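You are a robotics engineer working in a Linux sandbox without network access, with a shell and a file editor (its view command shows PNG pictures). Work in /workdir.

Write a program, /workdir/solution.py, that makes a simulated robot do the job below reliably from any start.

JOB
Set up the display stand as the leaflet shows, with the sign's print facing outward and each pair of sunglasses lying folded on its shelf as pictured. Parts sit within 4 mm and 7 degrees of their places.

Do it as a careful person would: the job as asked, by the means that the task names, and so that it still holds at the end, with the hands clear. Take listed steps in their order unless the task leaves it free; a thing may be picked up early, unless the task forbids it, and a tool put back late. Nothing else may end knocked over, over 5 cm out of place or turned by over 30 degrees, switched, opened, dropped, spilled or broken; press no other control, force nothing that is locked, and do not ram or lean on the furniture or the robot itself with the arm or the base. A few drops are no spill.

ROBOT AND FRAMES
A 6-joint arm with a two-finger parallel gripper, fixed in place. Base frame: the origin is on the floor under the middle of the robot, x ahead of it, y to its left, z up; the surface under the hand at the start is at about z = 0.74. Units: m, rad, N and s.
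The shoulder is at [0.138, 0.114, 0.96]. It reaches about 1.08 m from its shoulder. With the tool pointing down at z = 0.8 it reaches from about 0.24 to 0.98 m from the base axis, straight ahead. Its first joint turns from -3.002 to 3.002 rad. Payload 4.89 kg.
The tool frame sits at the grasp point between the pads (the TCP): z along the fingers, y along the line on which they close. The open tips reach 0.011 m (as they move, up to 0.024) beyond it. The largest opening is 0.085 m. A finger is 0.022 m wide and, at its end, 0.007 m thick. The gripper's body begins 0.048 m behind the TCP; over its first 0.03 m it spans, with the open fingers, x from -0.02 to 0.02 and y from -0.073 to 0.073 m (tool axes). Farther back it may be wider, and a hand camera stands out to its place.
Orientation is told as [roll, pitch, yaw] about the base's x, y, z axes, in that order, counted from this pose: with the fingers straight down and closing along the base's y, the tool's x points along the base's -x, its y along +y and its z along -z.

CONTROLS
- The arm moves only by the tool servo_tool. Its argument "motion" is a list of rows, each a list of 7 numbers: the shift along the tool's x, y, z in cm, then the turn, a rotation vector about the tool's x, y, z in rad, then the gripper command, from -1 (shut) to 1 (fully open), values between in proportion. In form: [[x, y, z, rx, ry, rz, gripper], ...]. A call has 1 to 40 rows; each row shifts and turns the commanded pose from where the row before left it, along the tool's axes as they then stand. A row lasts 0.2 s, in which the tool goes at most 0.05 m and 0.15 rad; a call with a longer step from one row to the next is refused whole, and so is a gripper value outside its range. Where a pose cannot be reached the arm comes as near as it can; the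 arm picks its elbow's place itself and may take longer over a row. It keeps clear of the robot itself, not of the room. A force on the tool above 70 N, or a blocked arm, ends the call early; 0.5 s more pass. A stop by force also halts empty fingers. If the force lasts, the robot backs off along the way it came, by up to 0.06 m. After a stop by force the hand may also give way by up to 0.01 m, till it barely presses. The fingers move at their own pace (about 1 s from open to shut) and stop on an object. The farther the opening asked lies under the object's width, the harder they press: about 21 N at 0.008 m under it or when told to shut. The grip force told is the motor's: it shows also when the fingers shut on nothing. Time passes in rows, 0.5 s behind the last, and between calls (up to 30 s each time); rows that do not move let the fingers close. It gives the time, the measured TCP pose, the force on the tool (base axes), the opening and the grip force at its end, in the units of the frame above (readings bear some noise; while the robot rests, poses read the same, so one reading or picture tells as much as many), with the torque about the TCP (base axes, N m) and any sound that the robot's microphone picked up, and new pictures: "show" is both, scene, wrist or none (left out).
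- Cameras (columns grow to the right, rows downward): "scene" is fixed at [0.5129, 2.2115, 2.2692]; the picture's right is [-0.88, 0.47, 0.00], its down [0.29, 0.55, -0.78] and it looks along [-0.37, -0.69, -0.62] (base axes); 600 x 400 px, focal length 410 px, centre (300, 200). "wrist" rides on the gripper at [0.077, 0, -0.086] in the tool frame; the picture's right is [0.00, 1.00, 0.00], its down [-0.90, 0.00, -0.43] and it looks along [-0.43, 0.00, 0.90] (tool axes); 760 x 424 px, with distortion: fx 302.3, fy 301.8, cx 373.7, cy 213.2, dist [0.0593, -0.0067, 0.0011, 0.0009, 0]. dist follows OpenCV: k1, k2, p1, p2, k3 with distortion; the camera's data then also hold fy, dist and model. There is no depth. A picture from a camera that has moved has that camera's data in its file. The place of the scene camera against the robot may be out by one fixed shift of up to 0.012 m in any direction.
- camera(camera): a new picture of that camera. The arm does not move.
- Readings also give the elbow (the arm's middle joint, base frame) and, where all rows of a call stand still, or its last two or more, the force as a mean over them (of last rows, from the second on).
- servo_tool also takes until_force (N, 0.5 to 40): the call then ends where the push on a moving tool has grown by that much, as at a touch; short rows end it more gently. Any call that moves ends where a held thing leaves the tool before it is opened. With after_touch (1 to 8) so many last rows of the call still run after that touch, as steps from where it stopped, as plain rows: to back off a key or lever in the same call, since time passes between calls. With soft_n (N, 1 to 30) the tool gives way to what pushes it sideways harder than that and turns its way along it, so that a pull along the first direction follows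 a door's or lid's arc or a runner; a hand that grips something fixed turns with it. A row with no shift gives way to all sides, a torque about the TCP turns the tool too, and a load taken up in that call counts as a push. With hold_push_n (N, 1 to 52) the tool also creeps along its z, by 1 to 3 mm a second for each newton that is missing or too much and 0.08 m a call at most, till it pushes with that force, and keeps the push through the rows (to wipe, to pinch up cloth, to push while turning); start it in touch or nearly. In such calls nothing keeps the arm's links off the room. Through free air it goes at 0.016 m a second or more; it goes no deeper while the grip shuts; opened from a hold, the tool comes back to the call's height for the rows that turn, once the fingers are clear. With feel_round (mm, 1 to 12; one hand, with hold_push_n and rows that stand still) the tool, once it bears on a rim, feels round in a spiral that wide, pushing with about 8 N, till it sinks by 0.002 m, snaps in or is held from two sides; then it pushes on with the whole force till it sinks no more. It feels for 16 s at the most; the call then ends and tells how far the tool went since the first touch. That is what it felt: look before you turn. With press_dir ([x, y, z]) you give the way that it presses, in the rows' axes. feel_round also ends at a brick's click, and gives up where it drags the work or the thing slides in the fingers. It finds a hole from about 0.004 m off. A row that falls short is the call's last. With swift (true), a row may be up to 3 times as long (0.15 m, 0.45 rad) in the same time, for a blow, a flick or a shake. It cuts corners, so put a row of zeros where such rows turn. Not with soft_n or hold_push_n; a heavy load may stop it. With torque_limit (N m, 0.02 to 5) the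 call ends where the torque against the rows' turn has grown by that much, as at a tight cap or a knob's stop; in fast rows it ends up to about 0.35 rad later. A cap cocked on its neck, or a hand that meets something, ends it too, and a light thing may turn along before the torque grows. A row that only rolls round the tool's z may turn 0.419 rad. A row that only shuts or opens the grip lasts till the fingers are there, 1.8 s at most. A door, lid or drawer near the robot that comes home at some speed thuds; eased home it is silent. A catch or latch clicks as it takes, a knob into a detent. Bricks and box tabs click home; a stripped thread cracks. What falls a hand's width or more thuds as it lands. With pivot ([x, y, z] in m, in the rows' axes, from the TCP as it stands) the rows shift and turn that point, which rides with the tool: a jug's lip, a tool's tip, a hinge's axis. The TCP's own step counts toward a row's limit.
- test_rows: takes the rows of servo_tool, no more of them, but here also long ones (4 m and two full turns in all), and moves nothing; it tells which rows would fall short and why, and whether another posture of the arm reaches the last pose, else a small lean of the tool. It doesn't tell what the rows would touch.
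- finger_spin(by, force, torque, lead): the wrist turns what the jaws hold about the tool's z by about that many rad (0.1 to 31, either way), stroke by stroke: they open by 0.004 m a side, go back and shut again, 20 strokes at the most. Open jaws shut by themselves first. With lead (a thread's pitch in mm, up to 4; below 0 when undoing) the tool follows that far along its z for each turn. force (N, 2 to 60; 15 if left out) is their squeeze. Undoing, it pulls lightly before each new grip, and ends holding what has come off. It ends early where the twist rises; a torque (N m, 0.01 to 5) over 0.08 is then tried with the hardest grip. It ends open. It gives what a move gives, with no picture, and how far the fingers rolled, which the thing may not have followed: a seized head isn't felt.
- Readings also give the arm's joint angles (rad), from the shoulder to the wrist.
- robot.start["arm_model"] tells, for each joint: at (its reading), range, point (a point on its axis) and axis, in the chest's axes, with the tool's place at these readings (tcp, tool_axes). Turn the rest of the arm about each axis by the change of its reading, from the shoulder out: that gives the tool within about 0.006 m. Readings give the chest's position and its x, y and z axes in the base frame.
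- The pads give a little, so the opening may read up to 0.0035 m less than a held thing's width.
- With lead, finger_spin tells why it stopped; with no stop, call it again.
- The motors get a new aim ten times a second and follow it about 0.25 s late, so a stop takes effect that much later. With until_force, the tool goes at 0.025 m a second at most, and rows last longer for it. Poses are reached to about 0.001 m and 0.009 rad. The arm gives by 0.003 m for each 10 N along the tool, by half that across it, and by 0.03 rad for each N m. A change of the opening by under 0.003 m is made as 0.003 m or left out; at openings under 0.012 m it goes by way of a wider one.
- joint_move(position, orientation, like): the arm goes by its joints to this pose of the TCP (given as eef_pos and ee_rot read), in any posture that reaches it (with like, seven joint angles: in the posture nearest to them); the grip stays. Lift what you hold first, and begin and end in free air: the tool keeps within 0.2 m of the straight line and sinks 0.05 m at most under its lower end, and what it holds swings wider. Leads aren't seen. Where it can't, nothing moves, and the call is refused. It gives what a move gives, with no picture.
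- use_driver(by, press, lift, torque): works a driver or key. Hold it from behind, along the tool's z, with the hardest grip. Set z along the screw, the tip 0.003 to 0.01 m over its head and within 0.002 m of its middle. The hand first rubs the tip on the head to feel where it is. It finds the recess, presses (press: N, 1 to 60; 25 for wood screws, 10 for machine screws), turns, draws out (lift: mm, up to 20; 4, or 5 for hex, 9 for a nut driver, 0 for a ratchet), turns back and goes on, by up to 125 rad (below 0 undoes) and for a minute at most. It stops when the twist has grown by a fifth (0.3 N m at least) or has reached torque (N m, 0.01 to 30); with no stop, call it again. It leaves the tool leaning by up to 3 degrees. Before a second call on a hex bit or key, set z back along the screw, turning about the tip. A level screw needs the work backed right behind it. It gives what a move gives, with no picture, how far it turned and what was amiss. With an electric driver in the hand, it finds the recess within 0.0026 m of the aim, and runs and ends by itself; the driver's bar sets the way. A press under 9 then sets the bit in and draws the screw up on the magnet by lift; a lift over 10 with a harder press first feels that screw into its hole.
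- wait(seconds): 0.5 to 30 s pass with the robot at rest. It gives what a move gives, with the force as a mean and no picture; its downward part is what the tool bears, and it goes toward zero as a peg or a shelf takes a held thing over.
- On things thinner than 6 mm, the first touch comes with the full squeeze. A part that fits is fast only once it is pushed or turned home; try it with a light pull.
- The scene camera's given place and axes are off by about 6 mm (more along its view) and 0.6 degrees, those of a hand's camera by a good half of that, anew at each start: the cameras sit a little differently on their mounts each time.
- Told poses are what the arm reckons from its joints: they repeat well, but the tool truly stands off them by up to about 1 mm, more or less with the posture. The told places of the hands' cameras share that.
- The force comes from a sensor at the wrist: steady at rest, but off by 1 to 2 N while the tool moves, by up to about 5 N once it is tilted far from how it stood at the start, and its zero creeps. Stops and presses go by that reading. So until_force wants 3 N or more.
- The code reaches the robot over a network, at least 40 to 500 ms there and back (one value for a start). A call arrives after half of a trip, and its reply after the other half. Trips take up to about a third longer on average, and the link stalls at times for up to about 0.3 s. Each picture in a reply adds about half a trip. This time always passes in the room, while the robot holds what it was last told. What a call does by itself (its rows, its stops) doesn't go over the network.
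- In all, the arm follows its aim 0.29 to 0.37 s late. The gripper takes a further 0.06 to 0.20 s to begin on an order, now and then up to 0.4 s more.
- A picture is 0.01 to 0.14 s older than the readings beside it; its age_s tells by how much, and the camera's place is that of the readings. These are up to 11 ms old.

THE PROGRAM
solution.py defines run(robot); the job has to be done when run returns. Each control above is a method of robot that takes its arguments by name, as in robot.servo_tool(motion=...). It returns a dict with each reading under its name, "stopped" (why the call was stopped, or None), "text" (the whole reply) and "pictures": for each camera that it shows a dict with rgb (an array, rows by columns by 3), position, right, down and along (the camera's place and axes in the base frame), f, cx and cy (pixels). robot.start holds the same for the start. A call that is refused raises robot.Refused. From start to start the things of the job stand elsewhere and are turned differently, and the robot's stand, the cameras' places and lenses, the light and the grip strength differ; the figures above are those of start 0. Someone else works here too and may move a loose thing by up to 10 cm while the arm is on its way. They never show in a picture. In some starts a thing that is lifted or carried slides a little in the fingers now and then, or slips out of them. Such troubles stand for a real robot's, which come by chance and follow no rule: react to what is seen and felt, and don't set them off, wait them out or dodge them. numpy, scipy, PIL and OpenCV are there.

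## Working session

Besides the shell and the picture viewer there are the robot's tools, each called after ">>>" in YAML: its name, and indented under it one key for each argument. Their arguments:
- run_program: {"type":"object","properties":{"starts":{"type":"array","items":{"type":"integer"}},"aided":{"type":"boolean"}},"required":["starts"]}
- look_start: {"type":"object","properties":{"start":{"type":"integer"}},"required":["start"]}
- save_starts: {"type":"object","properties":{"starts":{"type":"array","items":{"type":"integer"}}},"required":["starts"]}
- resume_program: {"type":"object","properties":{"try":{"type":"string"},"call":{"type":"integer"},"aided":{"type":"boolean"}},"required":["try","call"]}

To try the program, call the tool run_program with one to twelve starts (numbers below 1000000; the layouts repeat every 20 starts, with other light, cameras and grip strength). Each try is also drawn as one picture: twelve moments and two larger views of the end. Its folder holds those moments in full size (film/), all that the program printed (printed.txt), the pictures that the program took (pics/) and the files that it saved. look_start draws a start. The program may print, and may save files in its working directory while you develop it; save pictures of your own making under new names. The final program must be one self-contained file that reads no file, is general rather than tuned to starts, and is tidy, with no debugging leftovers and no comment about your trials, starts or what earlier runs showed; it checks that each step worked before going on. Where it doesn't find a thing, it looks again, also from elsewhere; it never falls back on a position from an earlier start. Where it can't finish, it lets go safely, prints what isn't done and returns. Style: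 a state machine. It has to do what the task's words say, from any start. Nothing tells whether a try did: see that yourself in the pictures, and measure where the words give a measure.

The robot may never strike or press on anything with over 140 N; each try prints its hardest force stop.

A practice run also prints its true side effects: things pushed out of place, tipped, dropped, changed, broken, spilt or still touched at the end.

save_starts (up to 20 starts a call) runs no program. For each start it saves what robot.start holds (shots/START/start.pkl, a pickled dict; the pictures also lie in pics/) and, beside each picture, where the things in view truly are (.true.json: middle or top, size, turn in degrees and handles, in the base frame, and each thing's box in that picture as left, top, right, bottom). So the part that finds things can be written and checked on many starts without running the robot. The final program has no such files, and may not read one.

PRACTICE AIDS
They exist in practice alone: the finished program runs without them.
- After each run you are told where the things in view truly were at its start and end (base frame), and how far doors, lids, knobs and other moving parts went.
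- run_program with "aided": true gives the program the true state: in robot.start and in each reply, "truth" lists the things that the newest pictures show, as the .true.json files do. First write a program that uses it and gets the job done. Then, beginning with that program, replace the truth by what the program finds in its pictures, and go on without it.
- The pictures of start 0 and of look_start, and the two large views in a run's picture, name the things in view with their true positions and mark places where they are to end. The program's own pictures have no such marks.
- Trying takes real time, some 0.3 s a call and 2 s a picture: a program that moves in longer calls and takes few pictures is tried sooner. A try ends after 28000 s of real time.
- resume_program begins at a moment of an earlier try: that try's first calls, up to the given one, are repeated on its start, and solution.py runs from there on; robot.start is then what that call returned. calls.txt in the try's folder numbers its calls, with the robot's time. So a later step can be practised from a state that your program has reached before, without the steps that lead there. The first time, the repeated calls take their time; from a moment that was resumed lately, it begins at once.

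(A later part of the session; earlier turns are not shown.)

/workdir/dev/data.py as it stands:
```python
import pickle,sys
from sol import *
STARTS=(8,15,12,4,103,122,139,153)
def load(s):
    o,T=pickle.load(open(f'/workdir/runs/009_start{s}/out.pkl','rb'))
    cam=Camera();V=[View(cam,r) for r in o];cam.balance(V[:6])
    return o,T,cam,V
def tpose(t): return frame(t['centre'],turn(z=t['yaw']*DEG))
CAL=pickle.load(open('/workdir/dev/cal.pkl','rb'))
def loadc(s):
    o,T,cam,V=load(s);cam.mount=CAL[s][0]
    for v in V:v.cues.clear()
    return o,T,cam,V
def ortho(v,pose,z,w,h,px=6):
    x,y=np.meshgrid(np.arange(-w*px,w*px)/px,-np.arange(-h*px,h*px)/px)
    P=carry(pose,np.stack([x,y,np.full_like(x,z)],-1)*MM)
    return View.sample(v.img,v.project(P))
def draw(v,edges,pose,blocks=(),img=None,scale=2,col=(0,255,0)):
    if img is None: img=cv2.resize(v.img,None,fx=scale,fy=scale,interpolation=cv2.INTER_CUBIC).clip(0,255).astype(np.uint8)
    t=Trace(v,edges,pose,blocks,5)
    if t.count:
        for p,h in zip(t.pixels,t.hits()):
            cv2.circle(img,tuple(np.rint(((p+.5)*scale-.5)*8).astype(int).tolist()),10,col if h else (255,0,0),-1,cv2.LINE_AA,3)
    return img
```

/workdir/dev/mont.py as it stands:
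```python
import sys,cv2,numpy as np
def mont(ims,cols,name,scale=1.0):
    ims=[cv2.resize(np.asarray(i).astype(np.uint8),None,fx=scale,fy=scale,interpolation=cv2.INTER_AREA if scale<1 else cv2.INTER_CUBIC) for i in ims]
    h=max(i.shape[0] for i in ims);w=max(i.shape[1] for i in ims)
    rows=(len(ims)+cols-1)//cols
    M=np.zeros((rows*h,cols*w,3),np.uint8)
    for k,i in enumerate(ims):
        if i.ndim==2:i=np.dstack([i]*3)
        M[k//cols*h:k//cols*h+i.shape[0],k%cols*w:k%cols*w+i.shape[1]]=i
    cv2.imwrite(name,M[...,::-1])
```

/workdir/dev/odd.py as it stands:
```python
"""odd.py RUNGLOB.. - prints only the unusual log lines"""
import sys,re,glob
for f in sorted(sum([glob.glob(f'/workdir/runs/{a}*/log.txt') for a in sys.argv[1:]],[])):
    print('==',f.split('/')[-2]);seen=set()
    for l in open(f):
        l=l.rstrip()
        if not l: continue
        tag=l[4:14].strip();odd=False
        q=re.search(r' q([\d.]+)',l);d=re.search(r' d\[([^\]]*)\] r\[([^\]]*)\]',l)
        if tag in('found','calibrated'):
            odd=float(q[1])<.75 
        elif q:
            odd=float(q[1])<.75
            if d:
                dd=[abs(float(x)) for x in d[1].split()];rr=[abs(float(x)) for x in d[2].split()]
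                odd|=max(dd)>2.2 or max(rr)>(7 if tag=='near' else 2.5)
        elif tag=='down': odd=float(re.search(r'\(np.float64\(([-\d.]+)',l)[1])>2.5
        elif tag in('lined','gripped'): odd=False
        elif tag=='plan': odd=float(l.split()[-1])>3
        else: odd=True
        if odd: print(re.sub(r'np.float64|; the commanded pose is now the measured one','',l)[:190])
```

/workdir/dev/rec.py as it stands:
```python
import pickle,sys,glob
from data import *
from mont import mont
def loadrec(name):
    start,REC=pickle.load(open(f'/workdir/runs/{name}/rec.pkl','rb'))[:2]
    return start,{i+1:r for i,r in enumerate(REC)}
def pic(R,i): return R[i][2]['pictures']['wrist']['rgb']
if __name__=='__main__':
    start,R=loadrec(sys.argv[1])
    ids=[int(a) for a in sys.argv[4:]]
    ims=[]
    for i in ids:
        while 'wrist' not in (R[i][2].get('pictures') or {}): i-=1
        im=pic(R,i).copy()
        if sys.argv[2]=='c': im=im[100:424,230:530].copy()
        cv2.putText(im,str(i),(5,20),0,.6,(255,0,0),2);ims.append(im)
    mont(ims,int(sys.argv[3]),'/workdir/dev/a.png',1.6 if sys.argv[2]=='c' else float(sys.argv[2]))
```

>>> run_program:
  starts: [2,3,10]

```text
start 2: the program ran to its end; ended at 499 s after 237 calls; force stops 0; side effects: none; picture: runs/014_start2/film.png
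truly, at the start (base frame, m): walnut display base middle [0.503, -0.185, 0.754], turned 14.0 degrees; white display shelf middle [0.631, 0.042, 0.756], turned -157.0 degrees; yellow sunglasses middle [0.376, -0.458, 0.763], turned -134.0 degrees; medium brass post middle [0.788, 0.068, 0.787], turned -135.0 degrees; white display shelf middle [0.699, -0.021, 0.756], turned -135.0 degrees; teal sunglasses middle [0.318, -0.4, 0.765], turned -134.0 degrees; tall brass post middle [0.846, 0.009, 0.805], turned -135.0 degrees; white display shelf middle [0.758, -0.079, 0.756], turned -135.0 degrees; pink sunglasses middle [0.258, -0.342, 0.763], turned -134.0 degrees; black name sign middle [0.233, -0.487, 0.776], turned 136.0 degrees; pink sunglasses inner arm middle [0.267, -0.346, 0.752], turned to -0.0 degrees (shut 0.0, open 86.0); teal sunglasses outer arm middle [0.319, -0.412, 0.748], turned to -0.0 degrees (shut 0.0, open 86.0); pink sunglasses outer arm middle [0.262, -0.351, 0.748], turned to 0.7 degrees (shut 0.0, open 86.0); sample tray middle [0.297, -0.421, 0.749], turned -134.0 degrees; yellow sunglasses outer arm middle [0.381, -0.466, 0.748], turned to 0.7 degrees (shut 0.0, open 86.0); display leaflet middle [0.698, -0.418, 0.873], turned -144.0 degrees
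truly, at the end (base frame, m): walnut display base middle [0.503, -0.185, 0.754], turned 14.0 degrees; white display shelf middle [0.461, -0.247, 0.794], turned -166.0 degrees; yellow sunglasses middle [0.463, -0.251, 0.82], turned 14.0 degrees; white display shelf middle [0.556, -0.167, 0.829], turned -165.0 degrees; teal sunglasses middle [0.557, -0.172, 0.857], turned 14.0 degrees; white display shelf middle [0.435, -0.142, 0.864], turned -166.0 degrees; pink sunglasses middle [0.437, -0.147, 0.89], turned 14.0 degrees; black name sign middle [0.582, -0.229, 0.779], turned 14.0 degrees; pink sunglasses inner arm middle [0.431, -0.138, 0.879], turned to -0.0 degrees (shut 0.0, open 86.0); pink sunglasses outer arm middle [0.438, -0.137, 0.875], turned to 0.6 degrees (shut 0.0, open 86.0); teal sunglasses inner arm middle [0.548, -0.164, 0.844], turned to -0.0 degrees (shut 0.0, open 86.0); teal sunglasses outer arm middle [0.563, -0.161, 0.84], turned to -0.0 degrees (shut 0.0, open 86.0); yellow sunglasses inner arm middle [0.457, -0.242, 0.809], turned to -0.0 degrees (shut 0.0, open 86.0); yellow sunglasses outer arm middle [0.463, -0.241, 0.805], turned to 0.7 degrees (shut 0.0, open 86.0); post tray middle [0.721, 0.001, 0.751], turned -135.0 degrees; display leaflet middle [0.698, -0.418, 0.873], turned -144.0 degrees
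truly, parts that move: pink sunglasses inner arm turns from 0 (shut) to 86 (open) degrees: -0 at the start, -0 to 0.1 on the way, -0 at the end; teal sunglasses outer arm turns from 0 (shut) to 86 (open) degrees: -0 at the start, -0 to 0.3 on the way, -0 at the end; pink sunglasses outer arm turns from 0 (shut) to 86 (open) degrees: 0.7 at the start, 0.3 to 1.1 on the way, 0.6 at the end; yellow sunglasses outer arm turns from 0 (shut) to 86 (open) degrees: 0.7 at the start, 0.2 to 1.1 on the way, 0.7 at the end; teal sunglasses inner arm turns from 0 (shut) to 86 (open) degrees: -0 at the start, -0 to 0.3 on the way, -0 at the end; yellow sunglasses inner arm turns from 0 (shut) to 86 (open) degrees: -0 at the start, -0 to 0.1 on the way, -0 at the end

start 3: the program ran to its end; ended at 593 s after 261 calls; force stops 0; side effects: none; picture: runs/014_start3/film.png
truly, at the start (base frame, m): walnut display base middle [0.447, 0.128, 0.754], turned -119.0 degrees; white display shelf middle [0.375, 0.407, 0.756], turned -96.0 degrees; yellow sunglasses middle [0.534, -0.155, 0.763], turned -98.0 degrees; medium brass post middle [0.472, 0.523, 0.787], turned -96.0 degrees; white display shelf middle [0.458, 0.398, 0.756], turned -96.0 degrees; teal sunglasses middle [0.453, -0.143, 0.765], turned -98.0 degrees; tall brass post middle [0.554, 0.513, 0.805], turned -96.0 degrees; white display shelf middle [0.54, 0.389, 0.756], turned -96.0 degrees; pink sunglasses middle [0.37, -0.131, 0.763], turned -98.0 degrees; black name sign middle [0.435, -0.264, 0.776], turned 172.0 degrees; display leaflet middle [0.749, 0.071, 0.873], turned -97.0 degrees; yellow sunglasses inner arm middle [0.544, -0.153, 0.752], turned to -0.0 degrees (shut 0.0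, open 86.0); teal sunglasses inner arm middle [0.464, -0.137, 0.752], turned to -0.0 degrees (shut 0.0, open 86.0); teal sunglasses outer arm middle [0.461, -0.152, 0.748], turned to -0.0 degrees (shut 0.0, open 86.0); sample tray middle [0.448, -0.172, 0.749], turned -98.0 degrees
truly, at the end (base frame, m): walnut display base middle [0.447, 0.128, 0.754], turned -119.0 degrees; white display shelf middle [0.431, 0.201, 0.794], turned -120.0 degrees; yellow sunglasses middle [0.426, 0.203, 0.82], turned -120.0 degrees; white display shelf middle [0.423, 0.077, 0.829], turned -119.0 degrees; teal sunglasses middle [0.419, 0.081, 0.857], turned -118.0 degrees; tall brass post middle [0.525, 0.148, 0.808], turned 151.0 degrees; white display shelf middle [0.525, 0.148, 0.864], turned -119.0 degrees; pink sunglasses middle [0.52, 0.151, 0.89], turned -118.0 degrees; black name sign middle [0.36, 0.101, 0.779], turned -119.0 degrees; pink sunglasses inner arm middle [0.53, 0.15, 0.879], turned to -0.0 degrees (shut 0.0, open 86.0); pink sunglasses outer arm middle [0.527, 0.144, 0.875], turned to 0.7 degrees (shut 0.0, open 86.0); teal sunglasses inner arm middle [0.431, 0.083, 0.844], turned to -0.0 degrees (shut 0.0, open 86.0); teal sunglasses outer arm middle [0.424, 0.07, 0.84], turned to -0.0 degrees (shut 0.0, open 86.0); yellow sunglasses inner arm middle [0.436, 0.201, 0.809], turned to -0.0 degrees (shut 0.0, open 86.0); display leaflet middle [0.749, 0.071, 0.873], turned -97.0 degrees; post tray middle [0.461, 0.428, 0.751], turned -96.0 degrees
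truly, parts that move: yellow sunglasses inner arm turns from 0 (shut) to 86 (open) degrees: -0 at the start, -0 to 0.1 on the way, -0 at the end; teal sunglasses inner arm turns from 0 (shut) to 86 (open) degrees: -0 at the start, -0 to 0.2 on the way, -0 at the end; teal sunglasses outer arm turns from 0 (shut) to 86 (open) degrees: -0 at the start, -0 to 0.2 on the way, -0 at the end; yellow sunglasses outer arm turns from 0 (shut) to 86 (open) degrees: 0.7 at the start, -0 to 1.1 on the way, 0.7 at the end; pink sunglasses inner arm turns from 0 (shut) to 86 (open) degrees: -0 at the start, -0 to 0.1 on the way, -0 at the end; pink sunglasses outer arm turns from 0 (shut) to 86 (open) degrees: 0.7 at the start, 0.7 to 0.7 on the way, 0.7 at the end

start 10: the program ran to its end; ended at 656 s after 313 calls; force stops 0; side effects: none; picture: runs/014_start10/film.png
truly, at the start (base frame, m): walnut display base middle [0.427, -0.332, 0.754], turned -59.0 degrees; white display shelf middle [0.57, -0.103, 0.756], turned -135.0 degrees; yellow sunglasses middle [0.32, -0.584, 0.763], turned -136.0 degrees; medium brass post middle [0.717, -0.074, 0.787], turned -135.0 degrees; white display shelf middle [0.629, -0.162, 0.756], turned -135.0 degrees; teal sunglasses middle [0.263, -0.525, 0.765], turned -136.0 degrees; tall brass post middle [0.776, -0.132, 0.805], turned -135.0 degrees; white display shelf middle [0.687, -0.221, 0.756], turned -135.0 degrees; pink sunglasses middle [0.204, -0.465, 0.763], turned -136.0 degrees; black name sign middle [0.175, -0.61, 0.776], turned 134.0 degrees; pink sunglasses inner arm middle [0.214, -0.47, 0.752], turned to -0.0 degrees (shut 0.0, open 86.0); teal sunglasses inner arm middle [0.275, -0.527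, 0.752], turned to -0.0 degrees (shut 0.0, open 86.0); teal sunglasses outer arm middle [0.264, -0.537, 0.748], turned to -0.0 degrees (shut 0.0, open 86.0); sample tray middle [0.241, -0.546, 0.749], turned -136.0 degrees; yellow sunglasses inner arm middle [0.329, -0.589, 0.752], turned to -0.0 degrees (shut 0.0, open 86.0); yellow sunglasses outer arm middle [0.324, -0.593, 0.748], turned to 0.7 degrees (shut 0.0, open 86.0)
truly, at the end (base frame, m): walnut display base middle [0.427, -0.331, 0.754], turned -59.0 degrees; white display shelf middle [0.356, -0.309, 0.794], turned 121.0 degrees; yellow sunglasses middle [0.352, -0.313, 0.82], turned -59.0 degrees; white display shelf middle [0.448, -0.253, 0.864], turned 121.0 degrees; teal sunglasses middle [0.456, -0.381, 0.857], turned -59.0 degrees; tall brass post middle [0.448, -0.253, 0.808], turned -149.0 degrees; white display shelf middle [0.46, -0.377, 0.829], turned 121.0 degrees; pink sunglasses middle [0.446, -0.259, 0.89], turned -60.0 degrees; black name sign middle [0.408, -0.42, 0.779], turned -59.0 degrees; pink sunglasses inner arm middle [0.453, -0.251, 0.879], turned to -0.0 degrees (shut 0.0, open 86.0); pink sunglasses outer arm middle [0.456, -0.257, 0.875], turned to 0.7 degrees (shut 0.0, open 86.0); teal sunglasses inner arm middle [0.46, -0.369, 0.844], turned to -0.0 degrees (shut 0.0, open 86.0); teal sunglasses outer arm middle [0.468, -0.383, 0.84], turned to -0.0 degrees (shut 0.0, open 86.0); yellow sunglasses inner arm middle [0.359, -0.305, 0.809], turned to -0.0 degrees (shut 0.0, open 86.0); yellow sunglasses outer arm middle [0.362, -0.311, 0.805], turned to 0.7 degrees (shut 0.0, open 86.0); post tray middle [0.65, -0.14, 0.751], turned -135.0 degrees
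truly, parts that move: pink sunglasses inner arm turns from 0 (shut) to 86 (open) degrees: -0 at the start, -0 to 0.1 on the way, -0 at the end; teal sunglasses inner arm turns from 0 (shut) to 86 (open) degrees: -0 at the start, -0 to -0 on the way, -0 at the end; teal sunglasses outer arm turns from 0 (shut) to 86 (open) degrees: -0 at the start, -0 to 3.9 on the way, -0 at the end; yellow sunglasses inner arm turns from 0 (shut) to 86 (open) degrees: -0 at the start, -0 to 0.1 on the way, -0 at the end; yellow sunglasses outer arm turns from 0 (shut) to 86 (open) degrees: 0.7 at the start, 0.1 to 1 on the way, 0.7 at the end; pink sunglasses outer arm turns from 0 (shut) to 86 (open) degrees: 0.7 at the start, 0.2 to 1 on the way, 0.7 at the end
```

```bash
cd /workdir && sed -i "s/elif tag in('lined','gripped'): odd=False/elif tag in('lined','gripped'): odd=False\n        elif tag=='plan': odd=float(l.split()[-1])>3/" dev/odd.py && python3 dev/odd.py 014
```

```text
== 014_start10
 27 found      short pos q0.68 s0.50 at [ 0.6584 -0.0144  0.7686] yaw 43.9 merit 0.55 slant 0
 30 near       short pos q1.00 s0.45 d[ 0.  -2.7 -2.4] r[ 0.   0.  -0.4]
 32 near       short pos q0.94 s0.64 d[-0.2  2.4  3.3] r[ 0.  0. -0.]
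 36 !! stopped in row 5: the held thing left the tool
 36 LOST       short pos
 46 found      short pos q0.70 s1.00 at [ 0.6586 -0.0144  0.7701] yaw 35.2 merit 0.59 slant 0
 49 near       short pos q1.00 s0.50 d[-0.1 -1.4 -3.4] r[ 0.   0.  11.1]
 69 near       medium po q1.00 s0.58 d[ 0.7 -2.6 -4. ] r[ 0.   0.  -4.6]
 71 near       medium po q0.97 s0.71 d[-0.3  2.1  2.9] r[0.  0.  0.8]
 78 held       medium po q0.16 s0.52 d[ 0.1  0.8 -0.1] r[-0.8 -0.1  0.1]
 78   wide     medium po q0.14 s0.58 d[ 0.7  1.6 10.2] r[-1.1  0.2  0.1]
 78 PUT BACK   medium po
 95 near       medium po q1.00 s0.58 d[ 0.3 -1.6 -3. ] r[ 0.   0.  -8.9]
115 near       tall post q1.00 s0.65 d[ 2.1  0.3 -1.9] r[ 0.   0.  18.2]
136 near       sign     q0.94 s0.53 d[-3.3  0.  -4.2] r[0. 0. 1.]
138 near       sign     q0.89 s0.57 d[ 2.8 -0.4  3.7] r[ 0.   0.  -0.1]
145 held       sign     q0.88 s0.67 d[0.3 0.2 2.6] r[-0.1 -1.2  0.2]
156 near       sh-short  q1.00 s0.82 d[ 0.9 -0.3 -2.3] r[3.4 2.5 0.2]
173 near       sh-medium q0.52 s0.84 d[-7.9 -4.1  1.2] r[1.2 3.9 4.2]
229 held       yellow su q0.95 s0.69 d[ 0.8  1.  -1.3] r[-2.8  0.6 -0.7]
246 held       teal sung q0.96 s0.77 d[-0.7  2.5 -0.2] r[-4.2 -0.9  1.1]
263 held       pink sung q0.94 s0.75 d[ 0.4  0.4 -0.8] r[-2.8  0.5  0.2]
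268 placed     pink sung q1.00 s1.00 d[ 2.6 -0.8  1. ] r[ 0.9  1.3 -0.7]
277 final      sign     q0.65 s0.57 d[ 0.4 -1.6 -0.6] r[0.3 0.3 2.3]
277 final      sh-medium q0.98 s0.53 d[-0.5  0.4  3. ] r[-0.3  0.9  0.7]
277 final      yellow su q1.00 s1.00 d[ 1.7 -0.5 -2.6] r[3.3 0.8 0. ]
277 final      teal sung q1.00 s1.00 d[ 1.2 -0.6 -3.1] r[2.  0.  0.4]
277 final      pink sung q1.00 s1.00 d[ 3.9 -0.6 -0.7] r[ 0.8  0.7 -0.8]
296 held       pink sung q0.92 s0.75 d[ 0.2  0.3 -0.3] r[-2.6  0.1  0.3]
303 placed     pink sung q1.00 s1.00 d[ 2.4 -0.5  0.5] r[ 1.3  1.6 -0.8]
312 final      sign     q0.67 s0.57 d[ 0.5 -2.  -1.5] r[0.6 0.1 3.3]
312 final      sh-short  q1.00 s0.53 d[-0.3 -0.2  2.3] r[ 0.5 -0.1 -0. ]
312 final      sh-medium q0.96 s0.53 d[-0.7  0.3  3.5] r[-0.4  1.3  0.8]
312 final      yellow su q1.00 s1.00 d[ 1.6 -0.6 -3.5] r[4.  0.8 0.1]
312 final      teal sung q1.00 s1.00 d[ 1.2 -0.5 -3.5] r[2.6 0.1 0.5]
312 final      pink sung q1.00 s1.00 d[ 3.5 -0.4 -0.9] r[ 1.   0.8 -0.8]
== 014_start2
 37   wide     short pos q0.95 s0.50 d[-1.1 -0.2 14.2] r[ 0.  -1.3 -0. ]
 39 held       short pos q0.25 s0.55 d[0.9 0.2 1.1] r[-0.1  0.1  0. ]
 39   wide     short pos q1.00 s0.34 d[  0.1   0.2 -12. ] r[-0.1  0.4  0. ]
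 50 near       medium po q1.00 s0.58 d[ 2.1  0.2 -3.4] r[0.  0.  2.9]
 70 near       tall post q1.00 s0.65 d[ 0.9 -0.8 -3.2] r[ 0.   0.  -8.4]
 90 near       sign     q0.97 s0.50 d[-2.2  0.5 -4. ] r[0.  0.  0.4]
 92 near       sign     q0.89 s0.57 d[ 2.3 -0.1  3.1] r[0. 0. 0.]
111 near       sh-short  q0.96 s0.81 d[-0.  -1.1 -2.6] r[3.9 1.  0.1]
128 near       sh-medium q0.98 s0.81 d[ 0.7 -0.3 -2.7] r[3.2 2.8 0.2]
145 near       sh-tall p q0.94 s0.82 d[-6.9 -5.8  0.1] r[5.3 5.5 0.2]
147 near       sh-tall p q0.63 s1.00 d[ 0.1 -0.  -0.5] r[-0.5 -1.2  0.1]
160 near       sh-tall p q1.00 s0.81 d[ 0.3 -0.7 -2.7] r[ 3.4  3.2 -0. ]
171 down       sh-tall p ((5.0), [0.4, -0.2, 0.7], True)
172 down       sh-tall p ((5.0), [0.7, 0.2, 0.8], True)
236 final      sh-medium q0.97 s0.53 d[-0.7  0.1  2.9] r[-0.4  0.8  0.6]
236 final      yellow su q1.00 s1.00 d[ 0.1  0.3 -2.6] r[ 3.   0.9 -0.4]
236 final      teal sung q0.99 s1.00 d[ 0.3 -0.4 -3.8] r[2.2 0.1 0.4]
== 014_start3
 36 near       short pos q0.72 s0.64 d[-0.8 -0.9  2. ] r[ 0.   0.  -1.4]
 49 near       short pos q1.00 s0.50 d[ 1.   0.9 -2.3] r[0.  0.  4.4]
 51 near       short pos q0.80 s0.68 d[-1.6 -1.2  3.6] r[0.  0.  2.3]
 53 between    short pos q0.67 s0.64 d[ 0.3  0.2 -1.2] r[ 0.   0.  -1.2]
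 56 near       short pos q1.00 s0.50 d[ 1.6 -1.2 -3.2] r[ 0.   0.  -0.4]
 58 near       short pos q0.96 s0.64 d[-1.2  1.2  2.3] r[0.  0.  0.5]
 76 near       medium po q1.00 s0.58 d[ 1.9 -2.2 -3.7] r[ 0.   0.  -3.1]
 78 near       medium po q0.94 s0.71 d[-1.3  1.3  2.7] r[0.  0.  1.2]
 84   wide     medium po q0.83 s0.50 d[-1.2  0.4  8.2] r[-0.1 -0.6  0. ]
117 near       sign     q0.94 s0.53 d[-2.4 -1.  -2.5] r[ 0.   0.  -0.2]
119 near       sign     q0.89 s0.60 d[2.3 1.4 4.2] r[ 0.   0.  -0.1]
144   wide     sh-short  q0.88 s0.82 d[-0.6  1.4 15.7] r[-0.4 -8.8 -1.7]
156 near       sh-medium q0.49 s1.00 d[ 0.  -0.  -0.1] r[-0.   0.1 -0. ]
176   wide     sh-medium q0.82 s0.67 d[-0.6 -0.   2.6] r[-0.  -1.9 -0.2]
229 held       teal sung q0.65 s0.62 d[-0.5 -0.8  0.7] r[ 2.3 -0.5 -0.2]
229   wide     teal sung q0.64 s0.61 d[-0.8 -0.8  0.9] r[ 2.4 -0.8 -0.3]
237 near       pink sung q0.95 s0.67 d[-0.3 -0.7  2.6] r[ 0.   0.  -0.1]
244 held       pink sung q0.86 s0.78 d[-0.   0.3  0.2] r[ 2.7 -0.8 -0.2]
260 final      sh-tall p q0.99 s0.44 d[ 0.5 -0.1  2.7] r[-0.8 -0.7 -0.1]
260 final      yellow su q0.99 s1.00 d[ 0.1 -1.  -3.1] r[ 3.3  0.7 -0.8]
260 final      teal sung q1.00 s1.00 d[-2.  -1.1 -3. ] r[2.8 0.1 1. ]
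```

```bash
cd /workdir && grep -E "^ (3[0-9]|7[0-9]|8[0-9]|4[0-4]) " runs/014_start10/log.txt | cut -c1-120 | sed -n '1,20p'; echo; grep -E "^ (3[4-9]|4[0-6]) " runs/014_start2/log.txt | cut -c1-120; grep -E "^1(6[4-9]|7[0-9]) " runs/014_start2/log.txt | cut -c1-120; echo; grep -E "^( 8[2-9]|14[0-9]|15[01]) " runs/014_start3/log.txt | cut -c1-120
cat > dev/pics.py <<'P'
"""pics.py x0,x1,y0,y1 scale cols RUN:call,call ... """
import sys
from rec import *
x0,x1,y0,y1=map(int,sys.argv[1].split(','));ims=[];sc=float(sys.argv[2])
for a in sys.argv[4:]:
    run,ids=a.split(':');s,R=loadrec(run)
    for i in map(int,ids.split(',')):
        while 'wrist' not in (R[i][2].get('pictures') or {}): i-=1
        im=cv2.resize(pic(R,i)[y0:y1,x0:x1],None,fx=sc,fy=sc,interpolation=cv2.INTER_CUBIC if sc>1 else cv2.INTER_AREA)
        cv2.putText(im,f'{run[9:]}:{i}',(5,18),0,.55,(255,0,0),2);ims.append(im)
mont(ims,int(sys.argv[3]),'/workdir/dev/a.png')
P
python3 dev/pics.py 290,460,60,424 1.2 8 014_start10:74,76,78,102,104 014_start2:34,37,39,41 014_start3:82,84,86,142,144
```

```text
 30 near       short pos q1.00 s0.45 d[ 0.  -2.7 -2.4] r[ 0.   0.  -0.4] 
 32 near       short pos q0.94 s0.64 d[-0.2  2.4  3.3] r[ 0.  0. -0.] 
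 34 between    short pos q0.92 s0.64 d[0.  0.2 0.3] r[0.  0.  0.4] 
 35 gripped    short pos (0.012, 25.8, [-0.1, 0.2, 0.3])
 36 !! stopped in row 5: the held thing left the tool; the commanded pose is now the measured one 
 36 LOST       short pos 
 71 near       medium po q0.97 s0.71 d[-0.3  2.1  2.9] r[0.  0.  0.8] 
 73 between    medium po q0.91 s0.71 d[-0.   0.2  0.5] r[0.  0.  0.8] 
 74 gripped    medium po (0.012, 25.9, [0.1, 0.1, 0.6])
 76 held       medium po q0.91 s0.46 d[ 0.7  0.1 -0. ] r[-0.3  1.4 -0.1] 
 78 held       medium po q0.16 s0.52 d[ 0.1  0.8 -0.1] r[-0.8 -0.1  0.1] 
 78   wide     medium po q0.14 s0.58 d[ 0.7  1.6 10.2] r[-1.1  0.2  0.1] 
 78 PUT BACK   medium po 

 34 between    short pos q0.78 s0.64 d[-0.1 -0.1  0.4] r[0.  0.  0.9] 
 35 gripped    short pos (0.0119, 35.7, [0.7, 0.7, 0.2])
 37 held       short pos q0.76 s0.39 d[ 0.9 -0.2  0.5] r[0.1 0.6 0.1] 
 37   wide     short pos q0.95 s0.50 d[-1.1 -0.2 14.2] r[ 0.  -1.3 -0. ] 
 39 held       short pos q0.25 s0.55 d[0.9 0.2 1.1] r[-0.1  0.1  0. ] 
 39   wide     short pos q1.00 s0.34 d[  0.1   0.2 -12. ] r[-0.1  0.4  0. ] 
 39 stand      base     q0.94 s0.68 d[-0.   0.2 -0.4] r[0. 0. 0.] 
 41 touch      short pos q1.00 s0.36 d[ 0.6 -0.1 -0.8] r[-0.   0.1 -0.1] 
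 41 stand      base     q0.93 s0.61 d[0.1 0.2 0.4] r[ 0.   0.  -0.1] 
 44 down       short pos (np.float64(-0.5), [0.9, 0.1, 0.6], True)
164 between    sh-tall p q0.90 s1.00 d[ 0.  -0.1 -0. ] r[0. 0. 0.] 
165 gripped    sh-tall p (0.0481, 36.0, [0.2, 0.3, 0.2])
167 held       sh-tall p q1.00 s0.70 d[ 0.  -0.2  0.4] r[-0.  -0.4  0.2] 
169 held       sh-tall p q0.95 s0.68 d[-0.  -0.1  0.3] r[-0.1 -0.3  0. ] 
169 stand      base     q0.90 s0.18 d[ 0.   0.2 -0.1] r[0. 0. 0.] 
171 down       sh-tall p (np.float64(5.0), [0.4, -0.2, 0.7], True)
172 down       sh-tall p (np.float64(5.0), [0.7, 0.2, 0.8], True)
175 stand      base     q0.88 s0.25 d[ 0.2  0.6 -0.1] r[ 0.   0.  -0.1] 
175 placed     sh-tall p q1.00 s1.00 d[-0.1 -0.   0.3] r[ 0.2 -0.1  0.2] 
175 plan       yellow su 0.5
178 near       yellow su q1.00 s0.67 d[ 0.6 -0.1 -0.9] r[ 0.   0.  -0.1] 

 82 gripped    medium po (0.012, 22.1, [0.1, 0.2, 0.3])
 84 held       medium po q0.82 s0.46 d[0.7 0.3 0. ] r[-0.1  1.5 -0. ] 
 84   wide     medium po q0.83 s0.50 d[-1.2  0.4  8.2] r[-0.1 -0.6  0. ] 
 86 held       medium po q1.00 s0.44 d[-0.7  0.4  0.3] r[-0.  -0.2  0.1] 
 86 stand      base     q0.86 s0.69 d[ 0.2 -0.  -0.1] r[ 0.   0.  -0.1] 
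 88 touch      medium po q1.00 s0.44 d[ 0.6  0.1 -0.6] r[ 0.   0.3 -0. ] 
 88 stand      base     q0.76 s0.64 d[0.1 0.2 0.2] r[ 0.  0. -0.] 
141 between    sh-short  q0.90 s1.00 d[ 0. -0.  0.] r[ 0.  0. -0.] 
142 gripped    sh-short  (0.048, 21.6, [-0.1, -0.5, 0.4])
144 held       sh-short  q0.83 s0.68 d[0.  0.5 0.6] r[ 0.3 -0.5 -0.2] 
144   wide     sh-short  q0.88 s0.82 d[-0.6  1.4 15.7] r[-0.4 -8.8 -1.7] 
146 held       sh-short  q0.85 s0.68 d[0.1 0.5 0.2] r[ 0.4 -0.2 -0.1] 
146 stand      base     q0.80 s0.18 d[-0.6 -0.   0.4] r[ 0.   0.  -0.3] 
148 down       sh-short  (np.float64(-1.2), [0.6, -0.5, 1.1], True)
151 stand      base     q0.89 s0.29 d[ 0.4 -0.3  0.5] r[0.  0.  0.2] 
151 placed     sh-short  q1.00 s1.00 d[-0.  -0.4 -0.8] r[-0.3  0.2 -0.1] 
151 plan       sh-medium 0.4
```

View /workdir/dev/a.png

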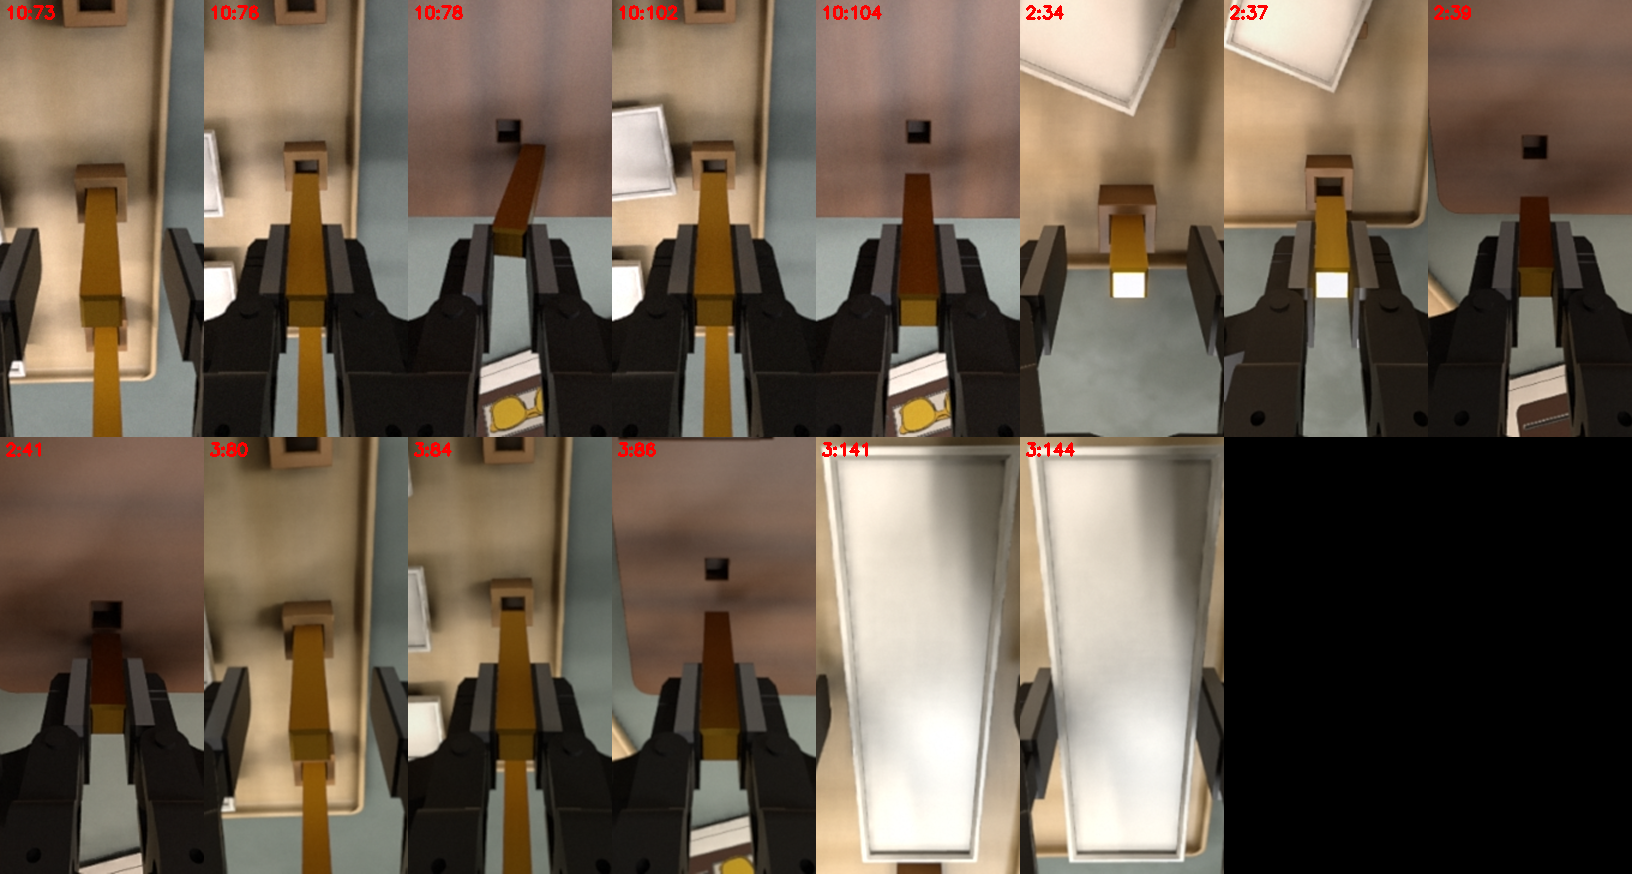

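```bash
cd /workdir && wc -l src/*.py dev/*.py && cat src/a_geometry.py
```

```text
   146 src/a_geometry.py
   364 src/b_vision.py
   267 src/c_models.py
   104 src/d_arm.py
   549 src/e_job.py
    37 dev/bench.py
    40 dev/cal1.py
    34 dev/cal2.py
    34 dev/cal3.py
    17 dev/cal4.py
    41 dev/cam.py
    24 dev/data.py
     5 dev/ed.py
    37 dev/harness.py
    16 dev/lay.py
    36 dev/leaf.py
    40 dev/lib0.py
    10 dev/mont.py
    21 dev/odd.py
    21 dev/p1.py
    38 dev/p2.py
    25 dev/p3.py
    37 dev/p4.py
    31 dev/p5.py
    30 dev/p6.py
    11 dev/pics.py
    17 dev/rec.py
    43 dev/rec_gl.py
    51 dev/replay.py
  1438 dev/sol.py
    14 dev/t1.py
    18 dev/t2.py
    17 dev/t3.py
    12 dev/t4.py
    21 dev/t_base.py
    16 dev/t_cues.py
    25 dev/t_find.py
    25 dev/t_stat.py
  3712 total
"""Sets up the sunglasses display stand as its leaflet shows."""
import cv2
import numpy as np
from scipy.optimize import least_squares
from scipy.spatial.transform import Rotation

MM = 0.001
DEG = np.pi / 180
UP = np.array([0.0, 0.0, 1.0])


# ---------------------------------------------------------------- geometry

def turn(x=0.0, y=0.0, z=0.0):
    """Rotation matrix of a rotation vector."""
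    return Rotation.from_rotvec([x, y, z]).as_matrix()


def rotvec(rot):
    return Rotation.from_matrix(rot).as_rotvec()


def frame(pos=(0, 0, 0), rot=None):
    pose = np.eye(4)
    pose[:3, 3] = pos
    if rot is not None:
        pose[:3, :3] = rot
    return pose


def inverse(pose):
    return frame(-pose[:3, :3].T @ pose[:3, 3], pose[:3, :3].T)


def carry(pose, points):
    """Points of a frame, seen from outside it."""
    return np.asarray(points, float) @ pose[:3, :3].T + pose[:3, 3]


def shifted(pose, by):
    return frame(pose[:3, 3] + by, pose[:3, :3])


def wrap(angle):
    return (angle + np.pi) % (2 * np.pi) - np.pi


def unit(vectors):
    return vectors / np.maximum(np.linalg.norm(vectors, axis=-1, keepdims=True), 1e-12)


def heading(vector):
    return np.arctan2(vector[1], vector[0])


def slant(pose):
    """The angle by which a frame's z leans from the vertical."""
    return np.arccos(np.clip(pose[2, 2], -1, 1))


def gap(a, b):
    """Distance and angle between two poses."""
    return np.linalg.norm(a[:3, 3] - b[:3, 3]), np.linalg.norm(rotvec(a[:3, :3].T @ b[:3, :3]))


def ramp(values, low, high):
    return np.clip((values - low) / (high - low), 0, 1)


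class Box:
    """A block between two corners, given in the axes of a pose."""

    def __init__(self, low, high, pose=None):
        self.low, self.high = np.minimum(low, high).astype(float), np.maximum(low, high).astype(float)
        self.pose = np.eye(4) if pose is None else pose

    def at(self, pose):
        return Box(self.low, self.high, pose @ self.pose)

    def grown(self, by):
        return Box(self.low - by, self.high + by, self.pose)

    def corners(self):
        picks = np.array([[i & 1, i >> 1 & 1, i >> 2] for i in range(8)])
        return carry(self.pose, self.low + picks * (self.high - self.low))

    def skin(self, step):
        """Points on the faces."""
        counts = np.ceil((self.high - self.low) / step).astype(int) + 1
        index = np.indices(counts).reshape(3, -1).T
        index = index[((index == 0) | (index == counts - 1)).any(1)]
        return carry(self.pose, self.low + index / (counts - 1) * (self.high - self.low))

    def distance(self, points):
        """Distance of points from the block, below zero inside it."""
        local = carry(inverse(self.pose), points)
        out = np.maximum(self.low - local, local - self.high)
        return np.linalg.norm(np.maximum(out, 0), axis=-1) + np.minimum(out.max(-1), 0)

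    def hides(self, eye, points):
        """Whether the block stands between the eye and each point."""
        back = inverse(self.pose)
        start = carry(back, eye)
        way = carry(back, points) - start
        way[np.abs(way) < 1e-9] = 1e-9
        a, b = (self.low - start) / way, (self.high - start) / way
        enter, leave = np.minimum(a, b).max(-1), np.maximum(a, b).min(-1)
        return (enter < leave) & (enter < 1) & (leave > 0)


def block(x, y, z):
    """A box from its three spans in millimetres."""
    low, high = np.array([x, y, z], float).T * MM
    return Box(low, high)


# ---------------------------------------------------------------- the hand

MAX_OPENING = 0.085
FINGERS_DOWN = np.diag([-1.0, 1.0, -1.0])
CAMERA_MOUNT = frame([0.0768, 0, -0.086], turn(y=-25.43 * DEG) @ turn(z=np.pi / 2))


def tool_pose(reply):
    return frame(reply["eef_pos"], Rotation.from_euler("xyz", reply["ee_rot"]).as_matrix() @ FINGERS_DOWN)


def tip_reach(opening):
    """How far the fingertips stand beyond the tool's frame; the fingers swing on links."""
    return np.sqrt(0.05715 ** 2 - (opening / 2 - 0.0054) ** 2) - 0.0325


def finger_boxes(opening):
    """Pads, finger backs and links, in the tool's frame."""
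    tip, pad = tip_reach(opening) / MM, opening / 2 / MM
    boxes = []
    for side in (1, -1):
        boxes += [block((-11, 11), (side * pad, side * (pad + 8)), (tip - 38, tip)),
                  block((-8, 8), (side * pad, side * (pad + 15)), (tip - 38, tip - 7)),
                  block((-15, 15), (side * (pad + 1), side * (pad + 24)), (tip - 52, tip - 30)),
                  block((-20, 20), (side * max(pad - 8, 3), side * max(pad + 28, 48)), (-48, tip - 42))]
    return boxes


BODY_BOXES = [block((-20, 20), (-73, 73), (-78, -48)), block((-42, 42), (-73, 73), (-150, -78)),
              block((40, 105), (-50, 50), (-135, -70)), block((-50, 50), (-50, 50), (-280, -150))]
```

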